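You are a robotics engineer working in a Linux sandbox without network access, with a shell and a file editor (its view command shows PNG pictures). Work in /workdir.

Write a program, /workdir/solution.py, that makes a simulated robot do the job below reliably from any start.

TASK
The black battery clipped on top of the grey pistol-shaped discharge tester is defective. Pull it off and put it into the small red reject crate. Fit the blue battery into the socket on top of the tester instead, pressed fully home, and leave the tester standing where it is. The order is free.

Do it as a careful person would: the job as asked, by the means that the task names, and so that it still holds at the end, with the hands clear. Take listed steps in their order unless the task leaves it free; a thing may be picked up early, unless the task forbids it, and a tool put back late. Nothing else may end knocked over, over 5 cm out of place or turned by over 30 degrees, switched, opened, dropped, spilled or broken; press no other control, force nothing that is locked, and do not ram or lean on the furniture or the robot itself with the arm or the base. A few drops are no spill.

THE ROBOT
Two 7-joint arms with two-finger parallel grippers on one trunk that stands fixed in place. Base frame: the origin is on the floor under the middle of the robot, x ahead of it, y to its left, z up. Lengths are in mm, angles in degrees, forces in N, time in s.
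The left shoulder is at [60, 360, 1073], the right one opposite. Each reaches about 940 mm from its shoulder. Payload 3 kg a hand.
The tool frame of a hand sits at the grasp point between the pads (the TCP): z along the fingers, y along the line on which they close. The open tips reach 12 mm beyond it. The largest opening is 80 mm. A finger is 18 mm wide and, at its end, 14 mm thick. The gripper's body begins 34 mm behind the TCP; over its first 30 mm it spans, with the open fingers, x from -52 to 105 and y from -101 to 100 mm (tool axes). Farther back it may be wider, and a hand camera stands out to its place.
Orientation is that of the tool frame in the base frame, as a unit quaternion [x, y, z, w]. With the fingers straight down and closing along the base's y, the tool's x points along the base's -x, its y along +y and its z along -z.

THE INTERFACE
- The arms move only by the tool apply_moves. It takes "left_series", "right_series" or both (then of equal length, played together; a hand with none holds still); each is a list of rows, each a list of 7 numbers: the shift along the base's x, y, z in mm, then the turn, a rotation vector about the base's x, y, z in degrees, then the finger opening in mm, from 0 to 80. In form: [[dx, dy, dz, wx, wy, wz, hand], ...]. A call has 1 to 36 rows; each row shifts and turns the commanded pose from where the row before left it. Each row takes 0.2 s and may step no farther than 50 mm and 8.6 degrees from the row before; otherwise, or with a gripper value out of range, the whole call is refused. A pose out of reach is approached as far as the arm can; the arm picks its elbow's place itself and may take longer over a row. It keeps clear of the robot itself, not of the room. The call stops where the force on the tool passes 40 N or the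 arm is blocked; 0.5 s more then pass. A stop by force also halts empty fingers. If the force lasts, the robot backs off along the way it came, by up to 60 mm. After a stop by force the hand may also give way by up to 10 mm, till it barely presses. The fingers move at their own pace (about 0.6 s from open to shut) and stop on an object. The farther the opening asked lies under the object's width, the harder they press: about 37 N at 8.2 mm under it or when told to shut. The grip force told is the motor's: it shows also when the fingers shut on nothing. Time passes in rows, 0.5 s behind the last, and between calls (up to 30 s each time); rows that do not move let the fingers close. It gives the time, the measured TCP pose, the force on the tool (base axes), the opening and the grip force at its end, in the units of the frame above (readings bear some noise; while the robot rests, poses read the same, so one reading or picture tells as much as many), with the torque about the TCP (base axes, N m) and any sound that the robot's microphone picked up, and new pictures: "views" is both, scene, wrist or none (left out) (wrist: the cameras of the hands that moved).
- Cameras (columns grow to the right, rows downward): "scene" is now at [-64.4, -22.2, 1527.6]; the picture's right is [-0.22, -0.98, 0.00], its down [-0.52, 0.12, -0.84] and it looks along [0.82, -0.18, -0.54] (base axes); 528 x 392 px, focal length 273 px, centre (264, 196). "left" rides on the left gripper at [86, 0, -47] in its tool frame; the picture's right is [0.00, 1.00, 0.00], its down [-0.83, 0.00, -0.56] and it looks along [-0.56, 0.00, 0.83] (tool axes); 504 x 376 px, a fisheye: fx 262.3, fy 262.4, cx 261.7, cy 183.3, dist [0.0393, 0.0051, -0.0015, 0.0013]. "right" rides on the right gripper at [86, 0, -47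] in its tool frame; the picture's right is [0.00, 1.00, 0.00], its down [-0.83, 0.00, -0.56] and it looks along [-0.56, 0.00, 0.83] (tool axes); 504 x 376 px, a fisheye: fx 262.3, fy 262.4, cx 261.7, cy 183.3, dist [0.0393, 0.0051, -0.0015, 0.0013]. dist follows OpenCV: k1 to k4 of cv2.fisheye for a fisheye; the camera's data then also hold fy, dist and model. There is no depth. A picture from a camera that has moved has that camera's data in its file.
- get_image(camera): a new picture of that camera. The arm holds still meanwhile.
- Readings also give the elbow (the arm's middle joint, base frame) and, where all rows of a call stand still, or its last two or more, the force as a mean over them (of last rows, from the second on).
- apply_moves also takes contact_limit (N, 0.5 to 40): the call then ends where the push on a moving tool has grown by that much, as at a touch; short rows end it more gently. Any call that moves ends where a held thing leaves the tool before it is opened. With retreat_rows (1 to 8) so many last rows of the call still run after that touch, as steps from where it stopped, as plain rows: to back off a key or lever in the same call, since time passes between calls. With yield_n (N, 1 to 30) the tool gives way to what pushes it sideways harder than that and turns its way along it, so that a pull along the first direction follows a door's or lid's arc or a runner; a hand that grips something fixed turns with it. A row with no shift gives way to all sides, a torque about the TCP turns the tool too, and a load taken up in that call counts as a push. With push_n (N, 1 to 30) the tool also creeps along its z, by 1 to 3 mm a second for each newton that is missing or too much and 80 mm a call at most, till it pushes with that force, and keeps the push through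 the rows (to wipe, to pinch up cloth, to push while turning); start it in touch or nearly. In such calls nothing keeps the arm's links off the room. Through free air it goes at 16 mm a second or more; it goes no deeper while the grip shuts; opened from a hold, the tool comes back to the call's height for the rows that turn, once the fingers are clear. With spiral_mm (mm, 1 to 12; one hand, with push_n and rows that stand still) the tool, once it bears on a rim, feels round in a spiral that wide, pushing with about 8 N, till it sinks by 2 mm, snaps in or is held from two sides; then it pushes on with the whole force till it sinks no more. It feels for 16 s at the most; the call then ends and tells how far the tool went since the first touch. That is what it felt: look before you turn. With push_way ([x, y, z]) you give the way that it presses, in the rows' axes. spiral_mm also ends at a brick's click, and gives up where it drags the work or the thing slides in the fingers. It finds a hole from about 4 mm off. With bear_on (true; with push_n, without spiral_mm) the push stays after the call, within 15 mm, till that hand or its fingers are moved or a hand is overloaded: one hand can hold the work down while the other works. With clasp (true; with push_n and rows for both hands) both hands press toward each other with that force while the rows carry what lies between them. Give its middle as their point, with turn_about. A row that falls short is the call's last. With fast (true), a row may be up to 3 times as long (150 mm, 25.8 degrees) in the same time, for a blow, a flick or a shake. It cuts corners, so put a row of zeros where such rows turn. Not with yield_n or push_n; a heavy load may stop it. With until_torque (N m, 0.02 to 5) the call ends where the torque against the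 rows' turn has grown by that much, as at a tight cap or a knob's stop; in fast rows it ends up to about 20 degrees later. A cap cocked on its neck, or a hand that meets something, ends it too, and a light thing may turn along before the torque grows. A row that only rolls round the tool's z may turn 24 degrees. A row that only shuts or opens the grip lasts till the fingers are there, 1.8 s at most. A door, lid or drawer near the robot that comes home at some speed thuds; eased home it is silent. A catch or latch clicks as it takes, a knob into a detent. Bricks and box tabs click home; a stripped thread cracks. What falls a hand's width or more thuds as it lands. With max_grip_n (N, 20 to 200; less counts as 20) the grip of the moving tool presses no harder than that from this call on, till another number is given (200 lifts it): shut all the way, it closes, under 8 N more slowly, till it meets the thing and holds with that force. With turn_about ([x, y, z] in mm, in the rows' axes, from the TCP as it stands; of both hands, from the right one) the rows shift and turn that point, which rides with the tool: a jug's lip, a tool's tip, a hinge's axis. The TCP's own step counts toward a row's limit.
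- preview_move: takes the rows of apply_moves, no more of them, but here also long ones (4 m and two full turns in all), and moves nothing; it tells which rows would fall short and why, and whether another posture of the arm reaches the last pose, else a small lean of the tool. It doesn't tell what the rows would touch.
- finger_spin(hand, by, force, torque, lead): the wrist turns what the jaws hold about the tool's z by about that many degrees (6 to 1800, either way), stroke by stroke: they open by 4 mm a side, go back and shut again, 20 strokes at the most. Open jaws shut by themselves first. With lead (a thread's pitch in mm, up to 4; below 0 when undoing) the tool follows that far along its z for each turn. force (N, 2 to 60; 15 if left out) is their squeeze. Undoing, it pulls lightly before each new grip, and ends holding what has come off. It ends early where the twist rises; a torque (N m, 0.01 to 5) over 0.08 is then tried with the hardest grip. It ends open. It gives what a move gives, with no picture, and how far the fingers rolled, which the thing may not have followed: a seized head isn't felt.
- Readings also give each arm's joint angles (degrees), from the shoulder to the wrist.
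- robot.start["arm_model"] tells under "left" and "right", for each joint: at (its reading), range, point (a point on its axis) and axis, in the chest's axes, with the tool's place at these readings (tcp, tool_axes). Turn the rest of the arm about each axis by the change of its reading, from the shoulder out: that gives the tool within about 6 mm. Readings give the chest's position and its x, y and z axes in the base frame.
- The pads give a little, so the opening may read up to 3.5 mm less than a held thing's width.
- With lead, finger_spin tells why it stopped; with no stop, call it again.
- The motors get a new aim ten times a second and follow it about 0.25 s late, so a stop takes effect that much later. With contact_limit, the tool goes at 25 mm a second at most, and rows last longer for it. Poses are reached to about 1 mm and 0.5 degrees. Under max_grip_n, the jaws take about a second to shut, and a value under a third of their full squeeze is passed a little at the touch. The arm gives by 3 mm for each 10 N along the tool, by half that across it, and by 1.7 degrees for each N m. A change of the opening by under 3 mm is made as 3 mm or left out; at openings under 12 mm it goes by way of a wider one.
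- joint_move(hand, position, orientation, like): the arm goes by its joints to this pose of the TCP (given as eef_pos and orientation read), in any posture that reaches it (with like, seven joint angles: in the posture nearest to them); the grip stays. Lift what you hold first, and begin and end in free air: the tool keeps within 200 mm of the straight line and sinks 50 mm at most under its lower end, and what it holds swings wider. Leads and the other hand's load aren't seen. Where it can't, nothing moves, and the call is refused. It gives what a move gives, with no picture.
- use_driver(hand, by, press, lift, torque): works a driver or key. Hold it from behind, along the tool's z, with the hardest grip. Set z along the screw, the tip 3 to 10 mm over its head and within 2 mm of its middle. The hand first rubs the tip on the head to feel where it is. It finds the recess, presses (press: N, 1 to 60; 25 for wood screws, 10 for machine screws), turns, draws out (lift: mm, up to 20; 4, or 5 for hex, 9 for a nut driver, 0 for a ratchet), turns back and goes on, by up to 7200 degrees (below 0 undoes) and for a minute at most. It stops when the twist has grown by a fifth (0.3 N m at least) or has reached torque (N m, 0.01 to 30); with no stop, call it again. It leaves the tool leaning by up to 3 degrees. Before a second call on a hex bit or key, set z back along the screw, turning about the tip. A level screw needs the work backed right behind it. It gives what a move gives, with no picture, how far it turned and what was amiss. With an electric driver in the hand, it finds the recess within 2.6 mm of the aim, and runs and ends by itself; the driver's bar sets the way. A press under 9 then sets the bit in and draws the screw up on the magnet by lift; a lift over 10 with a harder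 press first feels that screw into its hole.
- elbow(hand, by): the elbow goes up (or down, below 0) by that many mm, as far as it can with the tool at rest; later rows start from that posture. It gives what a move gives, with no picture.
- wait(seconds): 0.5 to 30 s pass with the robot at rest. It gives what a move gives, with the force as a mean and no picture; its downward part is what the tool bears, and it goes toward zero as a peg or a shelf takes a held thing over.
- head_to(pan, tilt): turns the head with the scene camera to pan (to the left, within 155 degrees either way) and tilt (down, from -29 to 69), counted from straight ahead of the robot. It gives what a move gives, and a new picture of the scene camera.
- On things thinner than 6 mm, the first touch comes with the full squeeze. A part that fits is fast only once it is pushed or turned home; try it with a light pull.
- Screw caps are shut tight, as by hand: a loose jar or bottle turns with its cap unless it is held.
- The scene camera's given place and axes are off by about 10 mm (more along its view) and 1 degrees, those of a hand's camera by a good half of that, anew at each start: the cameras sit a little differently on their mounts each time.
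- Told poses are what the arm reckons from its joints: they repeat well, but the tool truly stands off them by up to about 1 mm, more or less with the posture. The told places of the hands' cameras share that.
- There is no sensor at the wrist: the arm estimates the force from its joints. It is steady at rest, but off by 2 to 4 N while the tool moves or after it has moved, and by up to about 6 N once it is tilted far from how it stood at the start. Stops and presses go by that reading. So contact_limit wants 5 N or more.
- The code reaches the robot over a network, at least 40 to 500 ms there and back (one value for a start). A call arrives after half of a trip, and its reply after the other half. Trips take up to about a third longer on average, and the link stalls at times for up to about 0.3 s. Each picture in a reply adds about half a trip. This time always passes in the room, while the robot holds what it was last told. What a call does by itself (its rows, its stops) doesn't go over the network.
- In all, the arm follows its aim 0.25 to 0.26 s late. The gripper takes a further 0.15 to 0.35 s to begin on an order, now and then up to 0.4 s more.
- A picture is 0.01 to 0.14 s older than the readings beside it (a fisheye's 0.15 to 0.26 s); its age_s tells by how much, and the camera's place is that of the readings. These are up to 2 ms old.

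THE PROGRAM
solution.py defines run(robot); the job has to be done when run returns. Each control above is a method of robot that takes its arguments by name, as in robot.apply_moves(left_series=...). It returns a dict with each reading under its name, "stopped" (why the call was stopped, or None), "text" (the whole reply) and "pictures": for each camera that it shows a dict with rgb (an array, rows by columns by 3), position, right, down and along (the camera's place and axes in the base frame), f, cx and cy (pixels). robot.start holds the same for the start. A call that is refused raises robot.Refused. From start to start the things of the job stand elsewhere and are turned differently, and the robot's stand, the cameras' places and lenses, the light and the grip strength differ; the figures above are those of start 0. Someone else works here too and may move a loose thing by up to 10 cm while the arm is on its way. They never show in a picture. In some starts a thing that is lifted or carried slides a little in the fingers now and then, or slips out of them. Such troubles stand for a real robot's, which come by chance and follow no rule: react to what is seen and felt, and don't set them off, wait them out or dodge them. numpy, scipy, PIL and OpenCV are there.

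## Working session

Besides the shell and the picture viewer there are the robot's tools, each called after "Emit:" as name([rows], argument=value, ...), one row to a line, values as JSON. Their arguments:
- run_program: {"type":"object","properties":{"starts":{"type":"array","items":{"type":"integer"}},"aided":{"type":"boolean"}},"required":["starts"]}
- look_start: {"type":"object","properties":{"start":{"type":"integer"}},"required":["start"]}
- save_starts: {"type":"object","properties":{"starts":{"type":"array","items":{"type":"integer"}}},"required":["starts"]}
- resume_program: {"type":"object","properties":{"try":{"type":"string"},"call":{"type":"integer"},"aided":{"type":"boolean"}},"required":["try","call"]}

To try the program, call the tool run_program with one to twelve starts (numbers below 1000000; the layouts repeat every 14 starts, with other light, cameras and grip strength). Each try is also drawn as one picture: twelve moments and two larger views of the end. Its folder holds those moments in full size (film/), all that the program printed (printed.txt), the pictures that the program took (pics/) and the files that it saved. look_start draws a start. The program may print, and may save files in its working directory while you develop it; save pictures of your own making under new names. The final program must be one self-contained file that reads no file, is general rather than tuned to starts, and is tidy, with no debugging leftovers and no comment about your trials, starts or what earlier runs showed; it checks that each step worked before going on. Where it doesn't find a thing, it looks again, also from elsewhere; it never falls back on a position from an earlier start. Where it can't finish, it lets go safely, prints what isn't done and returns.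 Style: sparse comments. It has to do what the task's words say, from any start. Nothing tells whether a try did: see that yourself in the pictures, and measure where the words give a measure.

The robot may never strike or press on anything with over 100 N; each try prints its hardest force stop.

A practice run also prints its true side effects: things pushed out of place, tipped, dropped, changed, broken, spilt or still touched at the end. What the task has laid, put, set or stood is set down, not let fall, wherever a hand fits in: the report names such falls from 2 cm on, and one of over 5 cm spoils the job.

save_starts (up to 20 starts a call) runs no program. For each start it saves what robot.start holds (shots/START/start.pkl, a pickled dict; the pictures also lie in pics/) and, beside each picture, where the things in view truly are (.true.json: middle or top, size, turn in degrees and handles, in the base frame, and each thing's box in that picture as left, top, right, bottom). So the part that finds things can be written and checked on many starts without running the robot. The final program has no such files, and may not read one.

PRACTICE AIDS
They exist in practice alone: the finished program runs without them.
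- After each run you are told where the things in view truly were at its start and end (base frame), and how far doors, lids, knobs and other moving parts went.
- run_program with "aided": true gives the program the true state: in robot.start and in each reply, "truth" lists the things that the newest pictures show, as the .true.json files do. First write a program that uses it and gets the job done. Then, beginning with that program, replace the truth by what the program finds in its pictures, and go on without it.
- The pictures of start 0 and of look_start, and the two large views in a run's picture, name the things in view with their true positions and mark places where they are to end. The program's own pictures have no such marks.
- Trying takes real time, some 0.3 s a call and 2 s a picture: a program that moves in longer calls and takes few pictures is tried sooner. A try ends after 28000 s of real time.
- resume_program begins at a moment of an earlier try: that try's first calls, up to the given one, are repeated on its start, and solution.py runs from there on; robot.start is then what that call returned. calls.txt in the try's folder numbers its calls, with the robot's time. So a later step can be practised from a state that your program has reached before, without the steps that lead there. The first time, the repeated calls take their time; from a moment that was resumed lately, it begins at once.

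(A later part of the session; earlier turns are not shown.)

```bash
cd /workdir && cat parts/1_geometry.py parts/5_arm.py parts/6_plan.py
```

```text
"""Swap the discharge tester's black battery for the blue one.

Lengths are mm, angles degrees. A hand pose is [x, y, z, heading, tilt, roll]: the fingers
point down, lean toward the heading by the tilt and close across it.
"""
import contextlib
import itertools

import cv2
import numpy as np
from scipy.optimize import least_squares
from scipy.spatial.transform import Rotation

BENCH = 800.0
HOUSING_TOP = BENCH + 250.0
CRATE_FLOOR = BENCH + 4.0
BATTERY = np.array([80.0, 50.0, 26.0])
HOUSING = np.array([150.0, 75.0, 85.0])
CRATE = np.array([130.0, 90.0, 30.0])
GRIP_DEPTH = 16.0
CAMERA = np.array([86.0, 0.0, -47.0])
UP = np.array([0.0, 0.0, 1.0])
CORNERS = np.array(list(itertools.product((-1.0, 1.0), repeat=3)))


class Setback(Exception):
    """A step did not work; the job goes on from a fresh look."""


def first(pair):
    return pair[0]


def wrap(angle, period=360.0):
    return (angle + period / 2) % period - period / 2


def unit(v):
    return v / (np.linalg.norm(v, axis=-1, keepdims=True) + 1e-9)


def across(v, axis):
    return v - np.sum(v * axis, axis=-1, keepdims=True) * axis


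def yaw_axes(heading):
    c, s = np.cos(np.radians(heading)), np.sin(np.radians(heading))
    return np.array([[c, -s, 0.0], [s, c, 0.0], [0.0, 0.0, 1.0]])


def tool_axes(pose):
    angles = np.stack([pose[..., 3], pose[..., 5], 180 - pose[..., 4]], axis=-1)
    return Rotation.from_euler("ZXY", angles, degrees=True).as_matrix()


def make_pose(point, heading, tilt=0.0):
    return np.array([*point, heading, tilt, 0.0])


def shifted(pose, shift):
    return pose + np.r_[shift, 0.0, 0.0, 0.0]


def hover(pose, back=45.0):
    return shifted(pose, 8 * UP - back * tool_axes(pose)[:, 2])


def tip_height(tilt):
    """How far the lowest corner of the fingertips lies under the TCP."""
    return 12 * np.cos(np.radians(tilt)) + 9 * abs(np.sin(np.radians(tilt)))


def line(a, b, step=20.0, turn=7.0):
    count = max(1.0, np.linalg.norm(b[:3] - a[:3]) / step, np.linalg.norm(b[3:] - a[3:]) / turn)
    return np.linspace(a, b, int(np.ceil(count)) + 1)[1:]


class Box:
    """An upright box; its first side runs along the heading."""

    def __init__(self, centre, heading, size):
        self.centre = np.array(centre, float)
        self.heading = float(heading)
        self.size = np.array(size, float)
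        self.axes = yaw_axes(heading)
        self.top = self.centre + UP * self.size[2] / 2

    def local(self, points):
        return (points - self.centre) @ self.axes

    def world(self, points):
        return self.centre + np.asarray(points, float) @ self.axes.T

    def moved(self, dx, dy, turn=0.0):
        return Box(self.centre + [dx, dy, 0.0], self.heading + turn, self.size)

    def raised(self, rise):
        return Box(self.centre + rise * UP, self.heading, self.size)

    def matches(self, other):
        return (self.size[2] == other.size[2] and np.linalg.norm(self.centre - other.centre) < 18
                and abs(wrap(self.heading - other.heading, 180)) < 15)

    def distance(self, points, dims=3):
        out = (np.abs(self.local(points)) - self.size / 2)[..., :dims]
        return np.linalg.norm(np.maximum(out, 0), axis=-1) + np.minimum(out.max(axis=-1), 0)


def tester_parts(housing):
    """Housing, nose, probe, knobs, handle with trigger, and foot."""
    parts = [((95, 0, 0), (42, 46, 46)), ((142, 0, 0), (54, 10, 10)),
             ((-87, 0, -22), (26, 66, 26)), ((-16, 0, -110), (66, 36, 136)),
             ((-5, 0, -192.5), (134, 90, 30))]
    return [housing] + [Box(housing.world(at), housing.heading, size) for at, size in parts]


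def hand_spheres():
    """Spheres (x, y, z, radius) in tool axes that cover the hand without its fingers."""
    palm = itertools.product((-16, 16), np.linspace(-93, 93, 9), (-42, -70, -100), [8])
    block = itertools.product([-44], (-36, -12, 12, 36), (-42, -65), [8])
    rest = [(*CAMERA, 19), (58, 0, -66, 14), (0, 0, -135, 62), (0, 0, -185, 62), (0, 0, -245, 62)]
    return np.array([*palm, *block, *rest], float)


def finger_spheres(opening):
    return np.array([(0, side * (opening / 2 + out), z, radius) for side in (-1, 1)
                     for out, z, radius in ((7, 3, 9), (8, -10, 10), (15, -25, 11))], float)


class Reach:
    """Elbow-up kinematics of one arm."""
    UPPER, FORE, ELBOW_OFFSET, WRIST_OFFSET, TOOL = 326.6, 392.8, 82.5, 88.0, 207.0
    TWIST = (-108.0, 198.0)
    HAND = hand_spheres()

    def __init__(self, shoulder):
        self.shoulder = np.array(shoulder, float)
        self.side = np.sign(self.shoulder[1])

    def bearing(self, points):
        d = points[..., :2] - self.shoulder[:2]
        return np.degrees(np.arctan2(d[..., 1], d[..., 0]))

    def pose(self, point, heading, tilt=0.0):
        """The pose with its heading counted the way the last joint can turn."""
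        middle = self.bearing(point) - self.side * np.mean(self.TWIST)
        return make_pose(point, middle + wrap(heading - middle), tilt)

    def solve(self, poses):
        """Spare reach (negative past a joint's range) and spheres that cover hand, forearm and elbow."""
        axes = tool_axes(poses)
        along = axes[:, :, 2]
        flange = poses[:, :3] - self.TOOL * along
        knuckle = self.shoulder + 300 * UP
        for _ in range(4):
            offset = unit(across(knuckle - flange, along))
            wrist = flange + self.WRIST_OFFSET * offset
            span = np.linalg.norm(wrist - self.shoulder, axis=1, keepdims=True)
            ahead = (wrist - self.shoulder) / span
            above = unit(across(UP, ahead))
            run = (span ** 2 + self.UPPER ** 2 - self.FORE ** 2) / (2 * span)
            elbow = self.shoulder + run * ahead + np.sqrt(np.maximum(self.UPPER ** 2 - run ** 2, 0)) * above
            knuckle = elbow + self.ELBOW_OFFSET * above
        rough = -self.side * (poses[:, 3] - self.bearing(poses))
        in_tool = np.einsum("ni,nij->nj", offset, axes)
        twist = rough + wrap(-self.side * np.degrees(np.arctan2(in_tool[:, 1], in_tool[:, 0])) - rough)
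        bent = np.linalg.norm(across(knuckle - flange, along), axis=1) > 60
        usable = (twist > self.TWIST[0]) & (twist < self.TWIST[1]) & bent & (span[:, 0] > 330)
        spare = np.where(usable, self.UPPER + self.FORE - span[:, 0], -100.0)
        fork = 72 * np.cross(along, offset)
        back = unit(knuckle - wrist)
        centres = [wrist + d * back for d in (0, 70, 140, 210, 280)]
        centres += [wrist + d * back + s * fork for d in (0, 70, 140) for s in (-1, 1)]
        radii = np.r_[self.HAND[:, 3], [68] * 5, [52] * 6, 85]
        hand = poses[:, None, :3] + np.einsum("nij,kj->nki", axes, self.HAND[:, :3])
        return spare, np.concatenate([hand, np.stack(centres + [elbow], axis=1)], axis=1), radii


class Arm(Reach):
    """One arm with its gripper and camera."""

    def __init__(self, robot, name, sounds):
        start = robot.start
        super().__init__(np.add(start["chest position"], start["arm_model"][name]["point"][1]))
        self.robot, self.name, self.sounds = robot, name, sounds
        self.home = make_pose(self.shoulder + [320, self.side * 60, 230], 0.0)
        self.mount = np.zeros(7)
        self.opening = 80.0
        self.load = None
        self.aim = self.home
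        self.read(start)
        self.aim = self.at

    def read(self, reply):
        heading, roll, pitch = Rotation.from_quat(reply[f"{self.name}_orientation"]).as_euler("ZXY", degrees=True)
        heading = self.aim[3] + wrap(heading - self.aim[3])
        self.at = np.array([*reply[f"{self.name}_eef_pos"], heading, wrap(180 - pitch), roll])
        self.gap, self.elbow = reply[f"{self.name}_finger_gap"], reply[f"{self.name}_elbow"]
        self.lift = reply.get(f"{self.name}_mean force", reply[f"{self.name}_wrist_force"])[2]
        if reply.get("heard"):
            self.sounds.append(str(reply["heard"]))

    def follow(self, poses, opening=None, **options):
        """Go through the poses, one a row; False if the arm was stopped or fell short."""
        if opening is not None:
            self.opening = float(opening)
        for row in range(0, len(poses), 24):
            chain = np.vstack([self.aim, poses[row:row + 24]])
            turns = Rotation.from_matrix(tool_axes(chain))
            rows = np.column_stack([np.diff(chain[:, :3], axis=0),
                                    (turns[1:] * turns[:-1].inv()).as_rotvec(degrees=True),
                                    np.full(len(chain) - 1, self.opening)])
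            reply = self.robot.apply_moves(**{f"{self.name}_series": rows.tolist()}, **options)
            self.read(reply)
            cut_short = bool(reply["stopped"]) or "out of reach" in reply["text"]
            self.aim = self.at if cut_short or "push_n" in options else chain[-1]
            if self.load and self.gap < self.load.width - 8:
                battery, self.load = self.load.battery, None
                battery.lose(self.at[:3])
                raise Setback(f"the {battery.name} battery slipped out of the fingers")
            if cut_short:
                return False
        return True

    def go(self, pose, step=20.0, **options):
        return self.follow(line(self.aim, pose, step), **options)

    def stay(self, rows=2, **options):
        return self.follow(np.tile(self.aim, (rows, 1)), **options)

    def arrive(self, pose, step=20.0, tolerance=2.0, **options):
        """Go straight to a pose in free air and check that the hand is there."""
        for _ in range(3):
            if not self.go(pose, step, **options):
                raise Setback(f"the {self.name} hand was held up on its way")
            if np.linalg.norm(self.at[:3] - pose[:3]) < tolerance and np.abs(self.at[3:] - pose[3:]).max() < 1:
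                return
            self.aim = self.at
        if np.linalg.norm(self.at[:3] - pose[:3]) > 3:
            raise Setback(f"the {self.name} hand did not get where it should")

    def go_by(self, corners):
        """Follow a planned way, with the elbow kept up as the plan expects."""
        for corner in corners:
            self.arrive(corner, 25.0 if self.load else 35.0)
            stray = self.solve(corner[None])[1][0, -1] - self.elbow
            if np.linalg.norm(stray) > 90 and stray[2] > 10:
                self.read(self.robot.elbow(hand=self.name, by=float(stray[2])))

    def feel_to(self, pose, step=5.0, limit=10):
        """Go slowly; True if the hand meets something on the way."""
        return not self.go(pose, step, contact_limit=limit)

    def touch_down(self, depth):
        return self.feel_to(shifted(self.aim, -depth * UP), 1.2, 7)

    def press(self, force):
        self.stay(6, push_n=force, push_way=[0, 0, -1])

    def grip(self, opening):
        self.stay(1, opening=opening)

    def loosen(self):
        """Open by the least step that the gripper makes."""
        held = self.gap
        for step in (2.6, 2.7, 2.8, 3.1, 3.4):
            self.stay(3, opening=held + step)
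            if self.gap > held + 1:
                return

    def look(self):
        self.stay(1)
        view = View(self.robot.get_image(camera=self.name)["pictures"][self.name], self.mount)
        if self.load:
            corners = self.load.centre + CORNERS * self.load.size / 2 @ self.load.axes.T
            view.limit[1] = view.project(self.at[:3] + corners @ tool_axes(self.at).T)[:, 1].min() - 8
        return view


class Battery:
    def __init__(self, name):
        self.name, self.blue = name, name == "blue"
        self.box = self.lost_at = self.view = self.fall_toward = None
        self.label_up = self.level = self.done = False
        self.hints, self.failed_searches = [], 0

    def lose(self, near):
        self.box, self.lost_at, self.hints = None, near, []
        self.label_up = self.done = False


class Load:
    """A held battery and how it sits in the hand."""

    def __init__(self, battery, pose, stopover=None, tip=0.0):
        tool = tool_axes(pose)
        heading = pose[3] + 180 * round(wrap(battery.box.heading - pose[3]) / 180)
        self.battery, self.stopover, self.size = battery, stopover, battery.box.size
        self.tilt = pose[4] + tip
        self.width, self.setbacks = self.size[1], 0
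        self.centre = (battery.box.centre - pose[:3]) @ tool * [1, 0, 1]
        self.axes = tool.T @ yaw_axes(heading)

    def spheres(self):
        spots = np.array(list(itertools.product((-1, 0, 1), (-1, 1), (-1, 1)))) * (self.size / 2 - 12)
        return np.column_stack([self.centre + spots @ self.axes.T, np.full(len(spots), 16)])

    def hand_pose(self, arm, point, heading, tilt):
        """The pose that holds the battery's middle over a point, its lowest edge at that height."""
        tool = tool_axes(make_pose(point, heading, tilt))
        height = np.abs(tool @ self.axes)[2] @ (self.size / 2 - 4) + 4
        return arm.pose(point + height * UP - tool @ self.centre, heading, tilt)

class Cell:
    """What is known of the bench, and plans that keep clear of it."""
    TILTS = (0, 10, -10, 20, -20, -30, 25, -38, 30, 35, 40)

    def __init__(self, arms):
        self.arms = arms
        self.old, self.new = Battery("black"), Battery("blue")
        self.housing = self.crate = self.edge = None
        self.fixtures = []
        self.lead = np.empty((0, 3))
        self.dice, self.repeats = np.random.default_rng(0), 0

    def variety(self):
        """A cost that makes plans differ once the same setback has come again."""
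        return self.dice.uniform(0, 10 * self.repeats)

    def seat(self):
        return Box(self.housing.top + UP * BATTERY[2] / 2, self.housing.heading, BATTERY)

    def goal(self, battery, size):
        if battery.blue:
            return self.seat()
        return Box([*self.crate.centre[:2], CRATE_FLOOR + size[2] / 2], self.crate.heading, size)

    def obstacles(self, besides=None):
        boxes = self.fixtures + (tester_parts(self.housing) if self.housing else [])
        others = [battery.box for battery in (self.old, self.new) if battery is not besides]
        return boxes + [box for box in [self.crate] + others if box]

    def room(self, arm, poses, besides=None, opening=80.0, touching=None, load=None):
        """Spare reach and clearance at each pose; the fingers may meet the box named touching."""
        spare, centres, radii = arm.solve(poses)
        tips = finger_spheres(opening)
        if load:
            tips = np.vstack([finger_spheres(load.width), load.spheres()])
        tip_centres = poses[:, None, :3] + np.einsum("nij,kj->nki", tool_axes(poses), tips[:, :3])
        clear = (centres[..., 2] - BENCH - radii).min(axis=1)
        for box in self.obstacles(besides):
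            clear = np.minimum(clear, (box.distance(centres) - radii).min(axis=1))
            if box is not touching:
                clear = np.minimum(clear, (box.distance(tip_centres) - tips[:, 3]).min(axis=1))
        return spare, clear

    def support(self, box):
        """The housing or the crate if the box lies on it."""
< truncated lines 359-366 >
...pose; None if it cannot be done."""
        spare, clear = self.room(arm, np.array([pose, hover(pose, 20), hover(pose)]), battery,
                                 box.size[1] + 22, self.support(box))
        if spare.min() < 4 + margin or clear.min() < 2 + margin / 2:
            return None
        turn = abs(pose[3] - arm.bearing(pose))
        return max(0, 25 - spare.min()) + max(0, 15 - clear.min()) + turn / 15 + self.variety()

    @staticmethod
    def grasp_pose(arm, box, heading, tilt, shift):
        point = box.top + (tip_height(tilt) - GRIP_DEPTH) * UP + shift * yaw_axes(heading)[:, 0]
        return arm.pose(point, heading, tilt)

    def grasps(self, arm, battery, box, margin):
        """The best (cost, pose) for each (tilt, shift along the battery) that works."""
        found = {}
        if np.linalg.norm(box.centre - arm.shoulder) > 960:
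            return found
        for tilt in self.TILTS:
            for shift in {0, -12 * int(np.sign(tilt))}:
                options = []
                for heading in (box.heading, box.heading + 180):
                    pose = self.grasp_pose(arm, box, heading, tilt, shift)
                    strain = self.strain(arm, pose, battery, box, margin)
                    if strain is not None:
                        options.append((strain + abs(tilt) / 3 + abs(shift) / 2, pose))
                if options:
                    found[tilt, shift] = min(options, key=first)
        return found

    def all_grasps(self, battery, box, margin, arms):
        return {arm: self.grasps(arm, battery, box, margin) for arm in arms}

    @staticmethod
    def link(takes, leaves):
        """The cheapest (cost, arm, pose) to take a battery so that it can be left at the other place."""
        options = [(cost + later + 4 * abs(tilt - next_tilt), arm, pose)
                   for arm in takes for (tilt, shift), (cost, pose) in takes[arm].items()
                   for (next_tilt, next_shift), (later, _) in leaves[arm].items()
                   if shift == next_shift and abs(tilt - next_tilt) <= 15]
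        return min(options, key=first, default=None)

    def free_spots(self, battery, start, goal):
        """Free places on the bench, those on the way from start to goal first."""
        spots = np.array(list(itertools.product(np.arange(self.edge + 110, 800, 35), np.arange(-280, 400, 35),
                                                [BENCH])))
        space = np.min([box.distance(spots, 2) for box in self.obstacles(battery)], axis=0)
        if len(self.lead):
            space = np.minimum(space, np.linalg.norm(spots[:, None] - self.lead, axis=2).min(axis=1) + 20)
        far = np.max([np.linalg.norm((spots - arm.shoulder)[:, :2], axis=1) for arm in self.arms], axis=0)
        way = sum(np.linalg.norm((spots - end)[:, :2], axis=1) for end in (start, goal))
        cost = way + 3 * np.maximum(0, 140 - space) + 3 * np.maximum(0, far - 740)
        return [spots[i] for i in np.argsort(cost) if space[i] > 75]

    def plan_leg(self, battery, box, margin, arms):
        """(arm, grasp, stopover or None) for the next carry toward the goal; None if there is none."""
        goal = self.goal(battery, box.size)
        takes = self.all_grasps(battery, box, margin, arms)
        if not any(takes.values()):
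            return None
        leaves = self.all_grasps(battery, goal, margin, self.arms)
        if not any(leaves.values()):
            raise Setback(f"the place for the {battery.name} battery is out of reach")
        direct = self.link(takes, leaves)
        options = [(*direct, None)] if direct else []
        if not direct or direct[0] > 90:
            for tried, spot in enumerate(self.free_spots(battery, box.centre, goal.centre)[:40:2]):
                if tried > 1 and options:
                    break
                for heading in (0, 45, 90, 135):
                    stop = Box(spot + UP * box.size[2] / 2, heading, box.size)
                    there = self.all_grasps(battery, stop, 10.0, self.arms)
                    out, on = self.link(takes, there), self.link(there, leaves)
                    if out and on:
                        options.append((out[0] + on[0] + 80 + 5 * tried, *out[1:], stop))
        return min(options, key=first)[1:] if options else None

    def plan_slide(self, battery):
        """(arm, touch pose, end pose) to slide a battery to where it can be gripped."""
        box, touches = battery.box, []
        for arm, tilt, turn, inset in itertools.product(self.arms, (0, 20, 30, -35, -46),
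                                                        (0, 10, -10, 30, -30, 60, -60, 90, -90), (0, 8, 15)):
            bearing = arm.bearing(box.centre)
            point = box.top + tip_height(tilt) * UP - inset * yaw_axes(bearing)[:, 0]
            pose = arm.pose(point, bearing + turn + 180 * (tilt < 0), tilt)
            strain = self.strain(arm, pose, battery, box, 3.0)
            if strain is not None:
                touches.append((strain + abs(tilt) / 5 + inset / 2, arm, pose))
        for _, arm, pose in sorted(touches, key=first)[:4]:
            for length, turn in itertools.product((90, 130, 170), (0, 30, -30, 60, -60, 90, -90, 135, -135, 180)):
                shift = -length * yaw_axes(arm.bearing(box.centre) + turn)[:, 0]
                way = line(pose, make_pose(pose[:3] + shift, pose[3], max(pose[4], -30)))
                spare, clear = self.room(arm, way, battery, 0.0)
                space = np.min([other.distance(np.linspace(box.centre, box.centre + shift, 9), 2)
                                for other in self.obstacles(battery)], axis=0)
                end = box.moved(*shift[:2])
                if (spare.min() > 4 and clear.min() > 3 and space.min() >= min(55, space[0]) and space[-1] > 70
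                        and end.centre[0] > self.edge + 70 and self.plan_leg(battery, end, 16.0, self.arms)):
                    return arm, pose, way[-1]
        return None

    def plan_upend(self, battery, arms):
        """(arm, grasp, place, tip) to stand a battery that lies on its back on one end."""
        box, options = battery.box, []
        spots = self.free_spots(battery, box.centre, box.centre)[:40:3]
        for arm, heading, tilt in itertools.product(arms, (box.heading, box.heading + 180), (-38, -30, 25, 20)):
            tip = -90 * np.sign(tilt)
            grasp = self.grasp_pose(arm, box, heading, tilt, tip / 4)
            strain = self.strain(arm, grasp, battery, box, 2.0)
            if strain is None:
                continue
            load = Load(battery, grasp, None, tip)
            for (rank, spot), turn in itertools.product(enumerate(spots), range(0, 360, 30)):
                pose = load.hand_pose(arm, spot, arm.bearing(spot) + turn, tilt + 0.9 * tip)
                place = Box(spot + UP * BATTERY[0] / 2, pose[3], BATTERY[::-1])
                later = self.strain(arm, pose, battery, place, 8.0)
                if later is not None:
                    options.append((strain + later + 3 * rank, arm, grasp, place, tip))
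        return min(options, key=first)[1:] if options else None

    def plan_topple(self, battery, arms):
        """(arm, start pose, end pose) to push a standing battery over; a rising push keeps it from sliding."""
        box, options = battery.box, []
        thin = box.axes[:, np.argmin(box.size[:2])]
        ways = [way for way in (thin, -thin) if battery.fall_toward is None or way @ battery.fall_toward > 0]
        for arm, way, turn, tilt in itertools.product(arms, ways, (0, 90, 180, 270), (0, 20, 35, -20, -40)):
            point = box.top + (tip_height(tilt) - 13) * UP
            ends = np.array([arm.pose(point, box.heading + turn, tilt)] * 2)
            ends[:, :3] += np.outer((-42, box.size[2] / 4), way) + np.outer((-5, 11), UP)
            spare, clear = self.room(arm, np.vstack([ends, hover(ends[0]), hover(ends[1])]), battery, 0.0)
            space = min(other.distance(box.centre + 50 * way, 2) for other in self.obstacles(battery))
            if spare.min() > 6 and clear.min() > 6:
                options.append((abs(tilt) / 3 + abs(ends[0, 3] - arm.aim[3]) / 10 - min(space, 70), arm, *ends))
        return min(options, key=first)[1:] if options else None

    def plan_release(self, arm, place):
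        """The pose that sets the held battery down on a place."""
        load, options = arm.load, []
        slack = 24 if place.size[2] < place.size[0] else 9
        for extra, heading in itertools.product(range(-slack, slack + 1, 3), (place.heading, place.heading + 180)):
            pose = load.hand_pose(arm, place.centre - UP * place.size[2] / 2, heading, load.tilt + extra)
            strain = self.strain(arm, pose, load.battery, place, 0.0)
            if strain is not None:
                options.append((strain + 4 * abs(extra) + abs(pose[3] - arm.aim[3]) / 10, pose))
        if not options:
            raise Setback(f"the {load.battery.name} battery cannot be set down as it is held")
        return min(options, key=first)[1]

    def plan_stopover(self, arm):
        """A free place nearby for the held battery."""
        for spot in self.free_spots(arm.load.battery, arm.aim[:3], arm.aim[:3])[arm.load.setbacks::5]:
            place = Box(spot + UP * arm.load.size[2] / 2, arm.aim[3], arm.load.size)
            with contextlib.suppress(Setback):
                self.plan_release(arm, place)
                return place
        return None

    def view_poses(self, arm, point, like):
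        """(cost, pose) for poses from which the hand's camera sees a point from above."""
        sights = [(18, 250), (22, 225), (18, 300)]
        if not arm.load:
            sights = [(24, 160), (36, 160), (24, 200), (48, 190), (36, 250), (48, 250), (48, 320)]
        poses, costs = [], []
        for turn, tilt, (rank, (angle, far)) in itertools.product(range(-160, 181, 20), {like[4], -35, -18, 0, 15, 30},
                                                                  enumerate(sights)):
            tool = tool_axes(make_pose(point, like[3] + turn, tilt))
            ray = np.array([-np.sin(np.radians(angle)), 0, np.cos(np.radians(angle))])
            poses.append(arm.pose(point - tool @ (CAMERA + far * ray), like[3] + turn, tilt))
            costs.append(abs(tilt - like[4]) / 3 + 3 * rank + max(0, abs(angle + tilt) - 30))
        spare, clear = self.room(arm, np.array(poses), load=arm.load)
        costs = costs + np.maximum(0, 50 - clear) / 2 + np.maximum(0, 25 - spare) / 2
        usable = (spare > 8) & (clear > 20) & (costs < 70)
        return [(costs[i] + self.variety(), poses[i]) for i in np.flatnonzero(usable)]

    def plan_view(self, arm, point, like):
        options = [(cost + abs(pose[3] - like[3]) / 4, pose) for cost, pose in self.view_poses(arm, point, like)]
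        if not options:
            raise Setback("there is no room to look from")
        return min(options, key=first)[1]

    def plan_orbit(self, arm, point, like):
        """Three poses to see a point from, turned well apart; the last is much like the given one."""
        chosen = [self.plan_view(arm, point, like)]
        options = self.view_poses(arm, point + 25 * UP, make_pose(point, like[3]))
        for _ in range(2):
            chosen.append(min(((cost + abs(pose[3] - chosen[-1][3]) / 10
                                - min(80, *(abs(wrap(pose[3] - other[3])) for other in chosen)), pose)
                               for cost, pose in options), key=first, default=(0, chosen[0]))[1])
        return chosen[::-1]

    def plan_path(self, arm, goal):
        for margin in (25, 12, 5):
            corners = self.search_path(arm, goal, margin)
            if corners:
                return corners
        raise Setback(f"there is no clear way for the {arm.name} hand")

    def waypoints(self, arm, start, goal):
        """Poses in free air that a way from start to goal might go by."""
        vias = start + self.dice.uniform(-0.3, 1.3, (400, 1)).clip(0, 1) * (goal - start)
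        low, high = sorted((start, goal), key=lambda end: end[2])
        vias[:, :2] += self.dice.normal(size=(400, 2)) * self.dice.uniform(20, 170, (400, 1))
        vias[:, 2] = self.dice.uniform(low[2], max(high[2], HOUSING_TOP + 150) + 20, 400)
        vias[:, 4] *= self.dice.uniform(0, 1.6, 400).clip(0, 1)
        if arm.load:
            shafts = itertools.product(range(0, 360, 30), (120, 170, 230), (0, high[2] - low[2]))
            vias = np.vstack([shifted(high, yaw_axes(turn) @ [out, 0, -down]) for turn, out, down in shafts] + [vias])
        spare, clear = self.room(arm, vias, opening=arm.gap, load=arm.load)
        return vias[(spare > 8) & (clear > 25) & (vias[:, 0] > arm.home[0] - 30)][:130]

    def search_path(self, arm, goal, margin):
        """Corners of a clear way; a load stays low and over the bare bench where it can."""
        start, load = arm.aim, arm.load
        spare, clear = self.room(arm, np.array([start, goal]), opening=arm.gap, load=load)
        need_spare = min(4, spare.min() - 1)

        def fall(height):
            return bool(load) * ((height - BENCH) / 90) ** 2

        def cost(a, b):
            poses = line(a, b, 15.0)
            reach, room = self.room(arm, poses, opening=arm.gap, load=load)
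            need = np.min([end_room - 1 + np.linalg.norm(poses[:, :3] - end[:3], axis=1) / 8
                           for end, end_room in zip((start, goal), clear)], axis=0)
            if reach.min() < need_spare or np.any(room < np.minimum(need, margin)):
                return np.inf
            weight = 1 + np.maximum(0, 50 - room) / 25
            if load:
                brink = poses[:, 0] - self.edge < 50 + (poses[:, 2] - BENCH) / 3
                cluttered = np.any([box.distance(poses[:, :3], 2) < 45 + box.size[2] / 3
                                    for box in self.obstacles()], axis=0)
                weight += fall(poses[:, 2]) + (2 + fall(poses[:, 2])) * (3 * brink + 2 * cluttered)
            return weight.mean() * (np.linalg.norm(b[:3] - a[:3]) + 20)

        best = (cost(start, goal), [goal])
        if np.isfinite(best[0]) and (not load or np.linalg.norm(goal[:3] - start[:3]) < 60):
            return best[1]
        vias = self.waypoints(arm, start, goal)
        out, on = np.array([(cost(start, via), cost(via, goal)) for via in vias]).reshape(-1, 2).T
        best = min([best] + [(a + b, [via, goal]) for a, b, via in zip(out, on, vias)], key=first)
        apart = np.linalg.norm(vias[:, None, :3] - vias[:, :3], axis=2) + 20
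        bound = out[:, None] + on + apart * (1 + fall((vias[:, None, 2] + vias[:, 2]) / 2))
        for i, j in zip(*np.unravel_index(np.argsort(bound, axis=None)[:200], bound.shape)):
            if bound[i, j] < best[0]:
                best = min(best, (out[i] + cost(vias[i], vias[j]) + on[j], [vias[i], vias[j], goal]), key=first)
        return best[1] if np.isfinite(best[0]) else None
```

```bash
cd /workdir && cat parts/7_look.py
```

```text
class Scout(Cell):
    """Moves the hands about and keeps the picture of the bench up to date."""
    LOOKOUTS = ((470, 200, 1300), (620, 150, 1300), (560, 330, 1380))

    def __init__(self, robot):
        self.robot, self.sounds = robot, []
        super().__init__([Arm(robot, name, self.sounds) for name in ("left", "right")])
        self.overview = Overview([View(picture) for picture in robot.start["pictures"].values()])
        self.searches = [self.find_bench, self.find_tester, self.find_crate]

    def clip_shut(self):
        heard = " ".join(self.sounds)
        return heard.rfind("snap") >= heard.rfind("pop")

    def clipped(self, battery):
        return self.clip_shut() and battery.box.centre[2] > HOUSING_TOP

    def travel(self, arm, pose):
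        for other in self.arms:
            if other is not arm:
                self.park(other)
        arm.go_by(self.plan_path(arm, pose))

    def park(self, arm):
        if np.abs(arm.aim - arm.home).max() > 5:
            arm.go_by(self.plan_path(arm, arm.home))

    def glance(self, point, earlier=(), arms=None):
        """Look at a point from above with the hand that is best placed, from elsewhere than in earlier views."""
        def sameness(pose):
            camera = pose[:3] + tool_axes(pose) @ CAMERA
            return sum(max(0, 130 - np.linalg.norm(camera - view.position)) / 2 for view in earlier)

        options = [(cost + np.linalg.norm(pose - arm.aim) / 12 - 15 * arm.mount.any() + sameness(pose), arm, pose)
                   for arm in arms or self.arms
                   for cost, pose in self.view_poses(arm, point, make_pose(point, arm.aim[3]))]
        if not options:
            return None
        _, arm, pose = min(options, key=first)
        self.travel(arm, pose)
        return arm.look()

    def overviews(self):
        """Wide views of the bench: the last ones, new ones, then from other places."""
        if self.overview:
            yield self.overview
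        for lookout in (None, *self.LOOKOUTS):
            views = []
            for arm in self.arms:
                if lookout:
                    self.travel(arm, make_pose(np.multiply(lookout, [1, arm.side, 1]), 0.0))
                views.append(arm.look())
            self.overview = Overview(views + [View(self.robot.get_image(camera="scene")["pictures"]["scene"])])
            yield self.overview

    def find_bench(self):
        for overview in self.overviews():
            self.edge = overview.edge()
            if self.edge:
                self.fixtures, self.lead = overview.stand(self.edge), overview.lead()
                return
        raise Setback("the bench is not to be seen")

    def find_tester(self):
        for overview in self.overviews():
            for x, y, _ in overview.testers():
                guess = Box([x, y, HOUSING_TOP - HOUSING[2] / 2], 0, HOUSING)
                view = self.glance(guess.top + BATTERY[2] * UP)
                if view and self.see_tester(view, guess):
                    return
        raise Setback("the tester is not to be seen")

    def find_crate(self):
        for overview in self.overviews():
            for point in overview.spots(redness, BENCH + CRATE[2] / 2, 30)[:2]:
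                view = self.glance(point + 70 * UP)
                if view and self.see_crate(view, Box(point, 0, CRATE)):
                    return
        raise Setback("the red crate is not to be seen")

    def on_bench(self, points):
        """Whether a battery could lie on the bench under each point."""
        blocks = tester_parts(self.housing)[-1:] + self.fixtures
        return np.all([points[..., 0] > self.edge] + [box.distance(points, 2) > 10 for box in blocks], axis=0)

    def on_tester(self, points):
        return self.housing.distance(points, 2) < 10

    def hiding_places(self, battery):
        if battery.lost_at is not None:
            if battery.lost_at[2] > HOUSING_TOP and self.housing.distance(battery.lost_at, 2) < 70:
                yield self.housing.top
            below = np.array([*battery.lost_at[:2], BENCH])
            yield below
            yield from filter(self.on_bench, (below + 170 * yaw_axes(turn)[:, 0] for turn in range(0, 360, 72)))
        for overview in self.overviews():
            spots = overview.spots(blueness if battery.blue else darkness, BENCH + 15, 12, not battery.blue)
            yield from [spot - 15 * UP for spot in spots if battery.blue or self.on_bench(spot)][:2]
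            yield from (self.housing.top, np.array([*self.crate.centre[:2], BENCH]))

    def find_battery(self, battery):
        views = []

        def found_near(point):
            view = self.glance(point + 60 * UP, views)
            views.extend([view] if view else [])
            return view and self.see_battery(view, battery, point)

        for ground in self.hiding_places(battery):
            known = len(battery.hints)
            if found_near(ground) or found_near(ground) or any(
                    found_near(np.array([*hint.centre[:2], ground[2]])) for hint in battery.hints[known:known + 2]):
                return
        battery.failed_searches += 1
        raise Setback(f"the {battery.name} battery is not to be seen")

    def see_tester(self, view, guess):
        if self.clip_shut():
            battery = self.new if self.old.done else self.old
            box = battery.box = read_label(view, guess.top + BATTERY[2] * UP, battery.blue)[0]
            battery.label_up = battery.level = bool(box)
        else:
            box = next((box for share, box in Edges(view, guess.top, 220).search(guess, 12.0) if share > 0.55), None)
            box = box and max((box, box.moved(0, 0, 180)),
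                              key=lambda way: darkness(top_face(view, tester_parts(way)[1])).mean())
        if box:
            self.housing = Box([*box.centre[:2], guess.centre[2]], box.heading, HOUSING)
        return bool(box)

    def check_tester(self, view):
        box = Edges(view, self.housing.top, 130).check(self.housing, 12.0, 7.0)
        self.housing = box or self.housing
        return bool(box)

    def check_crate(self, view):
        box = Edges(view, self.crate.top, 130, redness).check(self.crate, 4.0, 15.0)
        self.crate = box or self.crate
        return bool(box)

    def see_crate(self, view, guess):
        found = [box for share, box in Edges(view, guess.top, 200, redness).search(guess, 4.0) if share > 0.55]
        if found:
            self.crate = found[0]
        return bool(found)

    def see_battery(self, view, battery, ground):
        """Place a battery near a point of the bench or the tester's top; without its label that takes two views."""
        if self.support(Box(ground + UP, 0, BATTERY)) is self.crate:
            ground = np.array([*ground[:2], CRATE_FLOOR])
        box, pixels = read_label(view, ground + BATTERY[2] * UP, battery.blue)
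        if not box:
            possible = self.on_tester if ground[2] > CRATE_FLOOR else self.on_bench
            outlines = battery_outlines(view, ground, battery.blue, possible)
            expected = [battery.box] if battery.box else battery.hints
            box = next((box for box in outlines if any(map(box.matches, expected))), None)
            battery.hints += outlines
        if not box:
            return False
        battery.box, battery.view, battery.level = box, view, True
        if pixels is not None:
            battery.label_up = True
            free, lean = label_in_space(view, box, pixels)
            if lean > 7 or abs(free.centre[2] - box.centre[2]) > 8 + view.depth_doubt:
                battery.box, battery.level = free, False
            elif self.clipped(battery):
                self.housing = Box([*box.centre[:2], self.housing.centre[2]],
                                   self.housing.heading + wrap(box.heading - self.housing.heading, 180), HOUSING)
        return True

    def see_again(self, view, battery):
        x, y, z = battery.box.centre
        if not (view and self.see_battery(view, battery, np.array([x, y, HOUSING_TOP if z > HOUSING_TOP else BENCH]))):
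            battery.lose(battery.box.centre)
            raise Setback(f"the {battery.name} battery is not where it should be")

    def examine(self, arm, battery, like):
        """Look from a pose much like the given one, or from above if only the outline can be seen."""
        if battery.label_up:
            self.travel(arm, self.plan_view(arm, battery.box.top, like))
            self.see_again(arm.look(), battery)
        else:
            self.see_again(self.glance(battery.box.top + 20 * UP, arms=[arm]), battery)

    def calibrate(self, arm, battery, like):
        """Learn how the hand's camera sits by seeing a label from three sides."""
        sightings = []
        for pose in self.plan_orbit(arm, battery.box.top, like):
            self.travel(arm, pose)
            view = arm.look()
            box, pixels = read_label(view, battery.box.top, battery.blue)
            if box:
                sightings.append((view.picture, pixels))
        self.see_again(view, battery)
        if len(sightings) > 1:
            error = mount_error(battery.box, sightings)
            if error is None:
                raise Setback(f"the {battery.name} battery moved while it was measured")
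            arm.mount = error
```

```bash
cd /workdir && cat parts/8_job.py
```

```text
class Job(Scout):
    """The steps of the swap; each is chosen from what was last seen, felt and heard."""
    PECKS = sorted(itertools.product((0, 2.5, -2.5, 5, -5), (0, 2.5, -2.5)),
                   key=lambda offset: np.hypot(offset[0], 1.5 * offset[1]))

    def __init__(self, robot):
        super().__init__(robot)
        self.confirmed, self.setbacks = False, []

    def close_on(self, arm, battery):
        arm.grip(0)
        if abs(arm.gap - battery.box.size[1]) > 6:
            raise Setback(f"the fingers missed the {battery.name} battery")

    def pry(self, arm, battery):
        """Lever the battery out of its clip over one fingertip, so that the tester stays put."""
        if not arm.touch_down(20):
            raise Setback("the fingers missed the tester")
        self.close_on(arm, battery)
        level = arm.aim
        for roll in range(1, 11):
            if not self.clip_shut():
                break
            arm.follow(np.linspace(arm.aim, level + [0, 0, 0, 0, 0, roll], 3)[1:])
        arm.go(shifted(level, UP))
        arm.grip(BATTERY[1] + 8)
        if self.clip_shut():
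            raise Setback("the black battery did not come out of its clip")

    def pick(self, arm, battery, grasp, stopover, tip=0.0):
        clipped, before = self.clipped(battery), battery.box
        self.travel(arm, hover(grasp, 55))
        if battery.label_up and grasp[4] <= 25:
            self.see_again(arm.look(), battery)
            shift, turn = battery.box.centre - before.centre, wrap(battery.box.heading - before.heading, 180)
            if np.linalg.norm(shift) > 6 or abs(turn) > 5:
                raise Setback(f"the {battery.name} battery has been moved")
            grasp = grasp + [*shift, turn, 0, 0]
        arm.grip(battery.box.size[1] + (10 if clipped else 18))
        if arm.feel_to(grasp):
            raise Setback(f"the fingers met something beside the {battery.name} battery")
        arm.arrive(grasp, tolerance=0.8)
        if clipped:
            self.pry(arm, battery)
            arm.arrive(grasp, 5.0)
        unladen = arm.lift
        self.close_on(arm, battery)
        held = arm.at
        arm.go(shifted(arm.aim, 7 * UP), 3.0)
        if arm.lift < unladen - 9:
            arm.go(held, 3.0)
            raise Setback(f"the {battery.name} battery is caught on something")
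        arm.load, battery.box = Load(battery, held, stopover, tip), None

    def topple(self, arm, battery, start, end):
        self.travel(arm, hover(start))
        arm.grip(0)
        if arm.feel_to(start):
            raise Setback(f"the fingers met something beside the {battery.name} battery")
        arm.feel_to(end)
        battery.lose(battery.box.centre + (end - start)[:3] / 2)
        battery.fall_toward = None
        self.withdraw(arm)

    def slide(self, arm, battery, touch, end):
        """Draw a battery nearer with the fingertips on its top."""
        self.travel(arm, hover(touch, 25))
        arm.grip(10)
        if not (arm.feel_to(hover(touch, 0)) or arm.touch_down(22)):
            raise Setback(f"the fingers missed the {battery.name} battery")
        arm.go(arm.aim + end - touch, 6.0, push_n=8, push_way=[0, 0, -1])
        arm.press(3)
        battery.box = battery.box.moved(*(end - touch)[:2])
        self.withdraw(arm)

    @staticmethod
    def withdraw(arm):
        arm.arrive(hover(arm.at), 10.0)
        arm.grip(80)

    def let_go(self, arm, place):
        """Open, draw back and look at how the battery lies."""
        battery, pose = arm.load.battery, arm.aim
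        arm.load, battery.box = None, place
        arm.grip(place.size[1] + 16)
        self.withdraw(arm)
        self.examine(arm, battery, pose)

    def carry(self, arm, pose):
        if self.room(arm, arm.aim[None], load=arm.load)[1][0] < 12 or arm.aim[2] < BENCH + 45:
            arm.arrive(hover(arm.aim, 20), 8.0)
        self.travel(arm, pose)

    def set_aside(self, arm, place):
        pose = self.plan_release(arm, place)
        self.carry(arm, hover(pose, 35))
        if arm.feel_to(shifted(pose, 12 * UP)) and arm.at[2] > pose[2] + 20:
            self.searches = [self.find_crate]
            raise Setback("something is in the way on the bench")
        arm.touch_down(24)
        if place.size[2] > arm.load.size[2]:
            arm.load.battery.fall_toward = tool_axes(pose) @ arm.load.axes[:, 2]
        self.let_go(arm, place)

    def approach(self, arm, rise, check):
        """Bring the load over its goal and check that place from there, else from higher up."""
        battery, size = arm.load.battery, arm.load.size
        pose = self.plan_release(arm, self.goal(battery, size))
        self.carry(arm, shifted(hover(pose), rise * UP))
        if arm.load.setbacks or not check(arm.look()):
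            self.travel(arm, self.plan_view(arm, self.goal(battery, size).centre, pose))
            view = arm.look()
            if not (self.see_tester(view, self.housing) if battery.blue else self.see_crate(view, self.crate)):
                self.searches = [self.find_tester if battery.blue else self.find_crate]
                raise Setback(f"the place for the {battery.name} battery is not where it was")
        pose = self.plan_release(arm, self.goal(battery, size))
        self.travel(arm, shifted(pose, (rise + 30) * UP))
        return pose

    def reject(self, arm):
        pose = self.approach(arm, 22, self.check_crate)
        place = self.goal(self.old, arm.load.size)
        for aside in (0, 2, -2, 4.5, -4.5, 7, -7):
            arm.arrive(shifted(pose, place.axes @ [0, aside, 34]), 8.0, 0.8)
            arm.touch_down(42)
            if arm.at[2] < pose[2] + 10:
                break
        if arm.at[2] > pose[2] + 19:
            arm.go(hover(pose), 8.0)
            raise Setback("the black battery does not go into the crate")
        # The crate is hardly wider than the fingers, which open fully only above its rim.
        for _ in range(3):
            down = shifted(arm.at, 0.7 * UP)
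            depth = self.crate.top[2] - down[2] + tip_height(pose[4])
            if depth > 2:
                arm.go(down)
                arm.loosen()
            arm.go(shifted(down, max(depth + 2, 0) * UP), 3.0)
            arm.grip(place.size[1] + 16)
            if arm.gap > place.size[1] + 12:
                break
            arm.feel_to(down, 2.0)
            arm.grip(0)
        self.let_go(arm, place)

    def fit(self, arm):
        pose, pecks = self.plan_release(arm, self.seat()), self.PECKS
        if np.abs(pose - arm.aim).max() > 25:
            pose, pecks = self.approach(arm, 0, self.check_tester), self.PECKS[:3]
        height = GRIP_DEPTH
        for along, aside in pecks:
            above = shifted(pose, self.housing.axes @ [along, aside, height])
            if not arm.feel_to(above):
                arm.arrive(above, tolerance=0.7)
                if not arm.touch_down(height + 12):
                    raise Setback("the battery did not meet the tester")
            arm.press(30)
            if not self.clip_shut():
                arm.go(shifted(arm.aim, -5 * UP), 1.0)
            arm.press(3)
            if self.clip_shut():
                break
            height = arm.at[2] + 4 - pose[2]
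            arm.arrive(shifted(arm.at, 4 * UP), 3.0)
        self.let_go(arm, self.seat())

    def plan_action(self, battery, margin, favoured=None):
        """(action, arm, first pose, more arguments) for what the battery needs next."""
        for arms in filter(None, (favoured, self.arms)):
            if battery.blue and battery.box.size[2] > BATTERY[2]:
                action, plan = self.topple, self.plan_topple(battery, arms)
            elif battery.blue and not battery.label_up:
                action, plan = self.pick, self.plan_upend(battery, arms)
            else:
                action, plan = self.pick, self.plan_leg(battery, battery.box, margin, arms)
            if plan:
                return action, *plan
        plan = self.plan_slide(battery)
        if not plan:
            battery.lose(battery.box.centre)
            raise Setback(f"the {battery.name} battery is out of reach")
        return self.slide, *plan

    def fetch(self, battery):
        _, arm, pose, *_ = self.plan_action(battery, 5.0)
        for target in (battery, self.new, self.old):
            if not arm.mount.any() and target.label_up and target.level and self.view_poses(arm, target.box.top, pose):
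                self.calibrate(arm, target, pose)
                break
        self.examine(arm, battery, pose)
        if self.support(battery.box) is self.housing and not self.clip_shut():
            self.check_tester(battery.view)
        action, chosen, *plan = self.plan_action(battery, 2.0, [arm])
        if chosen is arm:
            action(arm, battery, *plan)

    def deliver(self, arm):
        if arm.load.stopover:
            self.set_aside(arm, arm.load.stopover)
        elif arm.load.battery.blue:
            self.fit(arm)
        else:
            self.reject(arm)

    def in_place(self, battery):
        if battery.blue:
            return self.clipped(battery) and battery.level
        if self.crate.distance(battery.box.centre) < 100:
            self.see_crate(battery.view, self.crate)
        return battery.level and self.crate.distance(battery.box.world(CORNERS * battery.box.size / 2), 2).max() < 2

    def wanted(self):
        """The batteries that have not been given up."""
        return [battery for battery in (self.old, self.new) if battery.failed_searches < 2]

    def confirm(self):
        """With the hands clear, see that the batteries are still there; one in doubt gets a close look."""
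        for arm in self.arms:
            self.park(arm)
        self.overview, self.confirmed = None, True
        views = next(self.overviews()).views
        for battery in self.wanted():
            colour = blueness if battery.blue else darkness
            if not any(np.mean(colour(top_face(view, battery.box)) > 0) > 0.25 for view in views):
                battery.lose(battery.box.centre)

    def step(self):
        holder = next((arm for arm in self.arms if arm.load), None)
        unseen = next((battery for battery in self.wanted() if not battery.box), None)
        battery = next((battery for battery in self.wanted() if not battery.done), None)
        if holder:
            self.deliver(holder)
        elif self.searches:
            self.searches[0]()
            self.searches.pop(0)
        elif unseen:
            self.find_battery(unseen)
        elif battery:
            battery.done = self.in_place(battery)
            if not battery.done:
                self.fetch(battery)
        else:
            self.confirm()

    def recover(self):
        self.overview = None
        for arm in self.arms:
            if arm.load:
                arm.load.setbacks += 1
                if arm.load.setbacks > 1 or arm.load.stopover:
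                    arm.load.stopover = self.plan_stopover(arm)
            elif arm.opening < 80:
                arm.grip(min(80, max(arm.gap + 8, arm.opening)))
                if self.room(arm, arm.aim[None])[1][0] < 25 or arm.aim[2] < BENCH + 100:
                    arm.feel_to(hover(arm.aim) * [1, 1, 1, 1, 1, 0])
                arm.grip(80)
            if self.repeats and not arm.load:
                self.park(arm)

    def put_down(self, arm):
        place = self.plan_stopover(arm)
        if place:
            self.attempt(self.set_aside, arm, place)
        if arm.load:
            arm.load = None
            arm.feel_to(shifted(arm.aim, (BENCH - arm.aim[2]) * UP))

    def attempt(self, action, *arguments):
        try:
            action(*arguments)
        except (Setback, self.robot.Refused) as setback:
            print(f"Setback: {setback}.")
            self.repeats = self.setbacks.count(str(setback))
            self.setbacks.append(str(setback))
            return False
        return True

    def work(self):
        for _ in range(80):
            if self.confirmed and all(battery.done for battery in self.wanted()) or len(self.setbacks) > 15:
                break
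            if not self.attempt(self.step):
                self.attempt(self.recover)
        for arm in self.arms:
            if arm.load:
                self.attempt(self.put_down, arm)
        self.attempt(self.recover)
        for arm in self.arms:
            self.attempt(self.park, arm)
        if not self.old.done:
            print("Not done: the black battery is not in the reject crate.")
        if not self.new.done:
            print("Not done: the blue battery is not pressed home on the tester.")


def run(robot):
    Job(robot).work()
```

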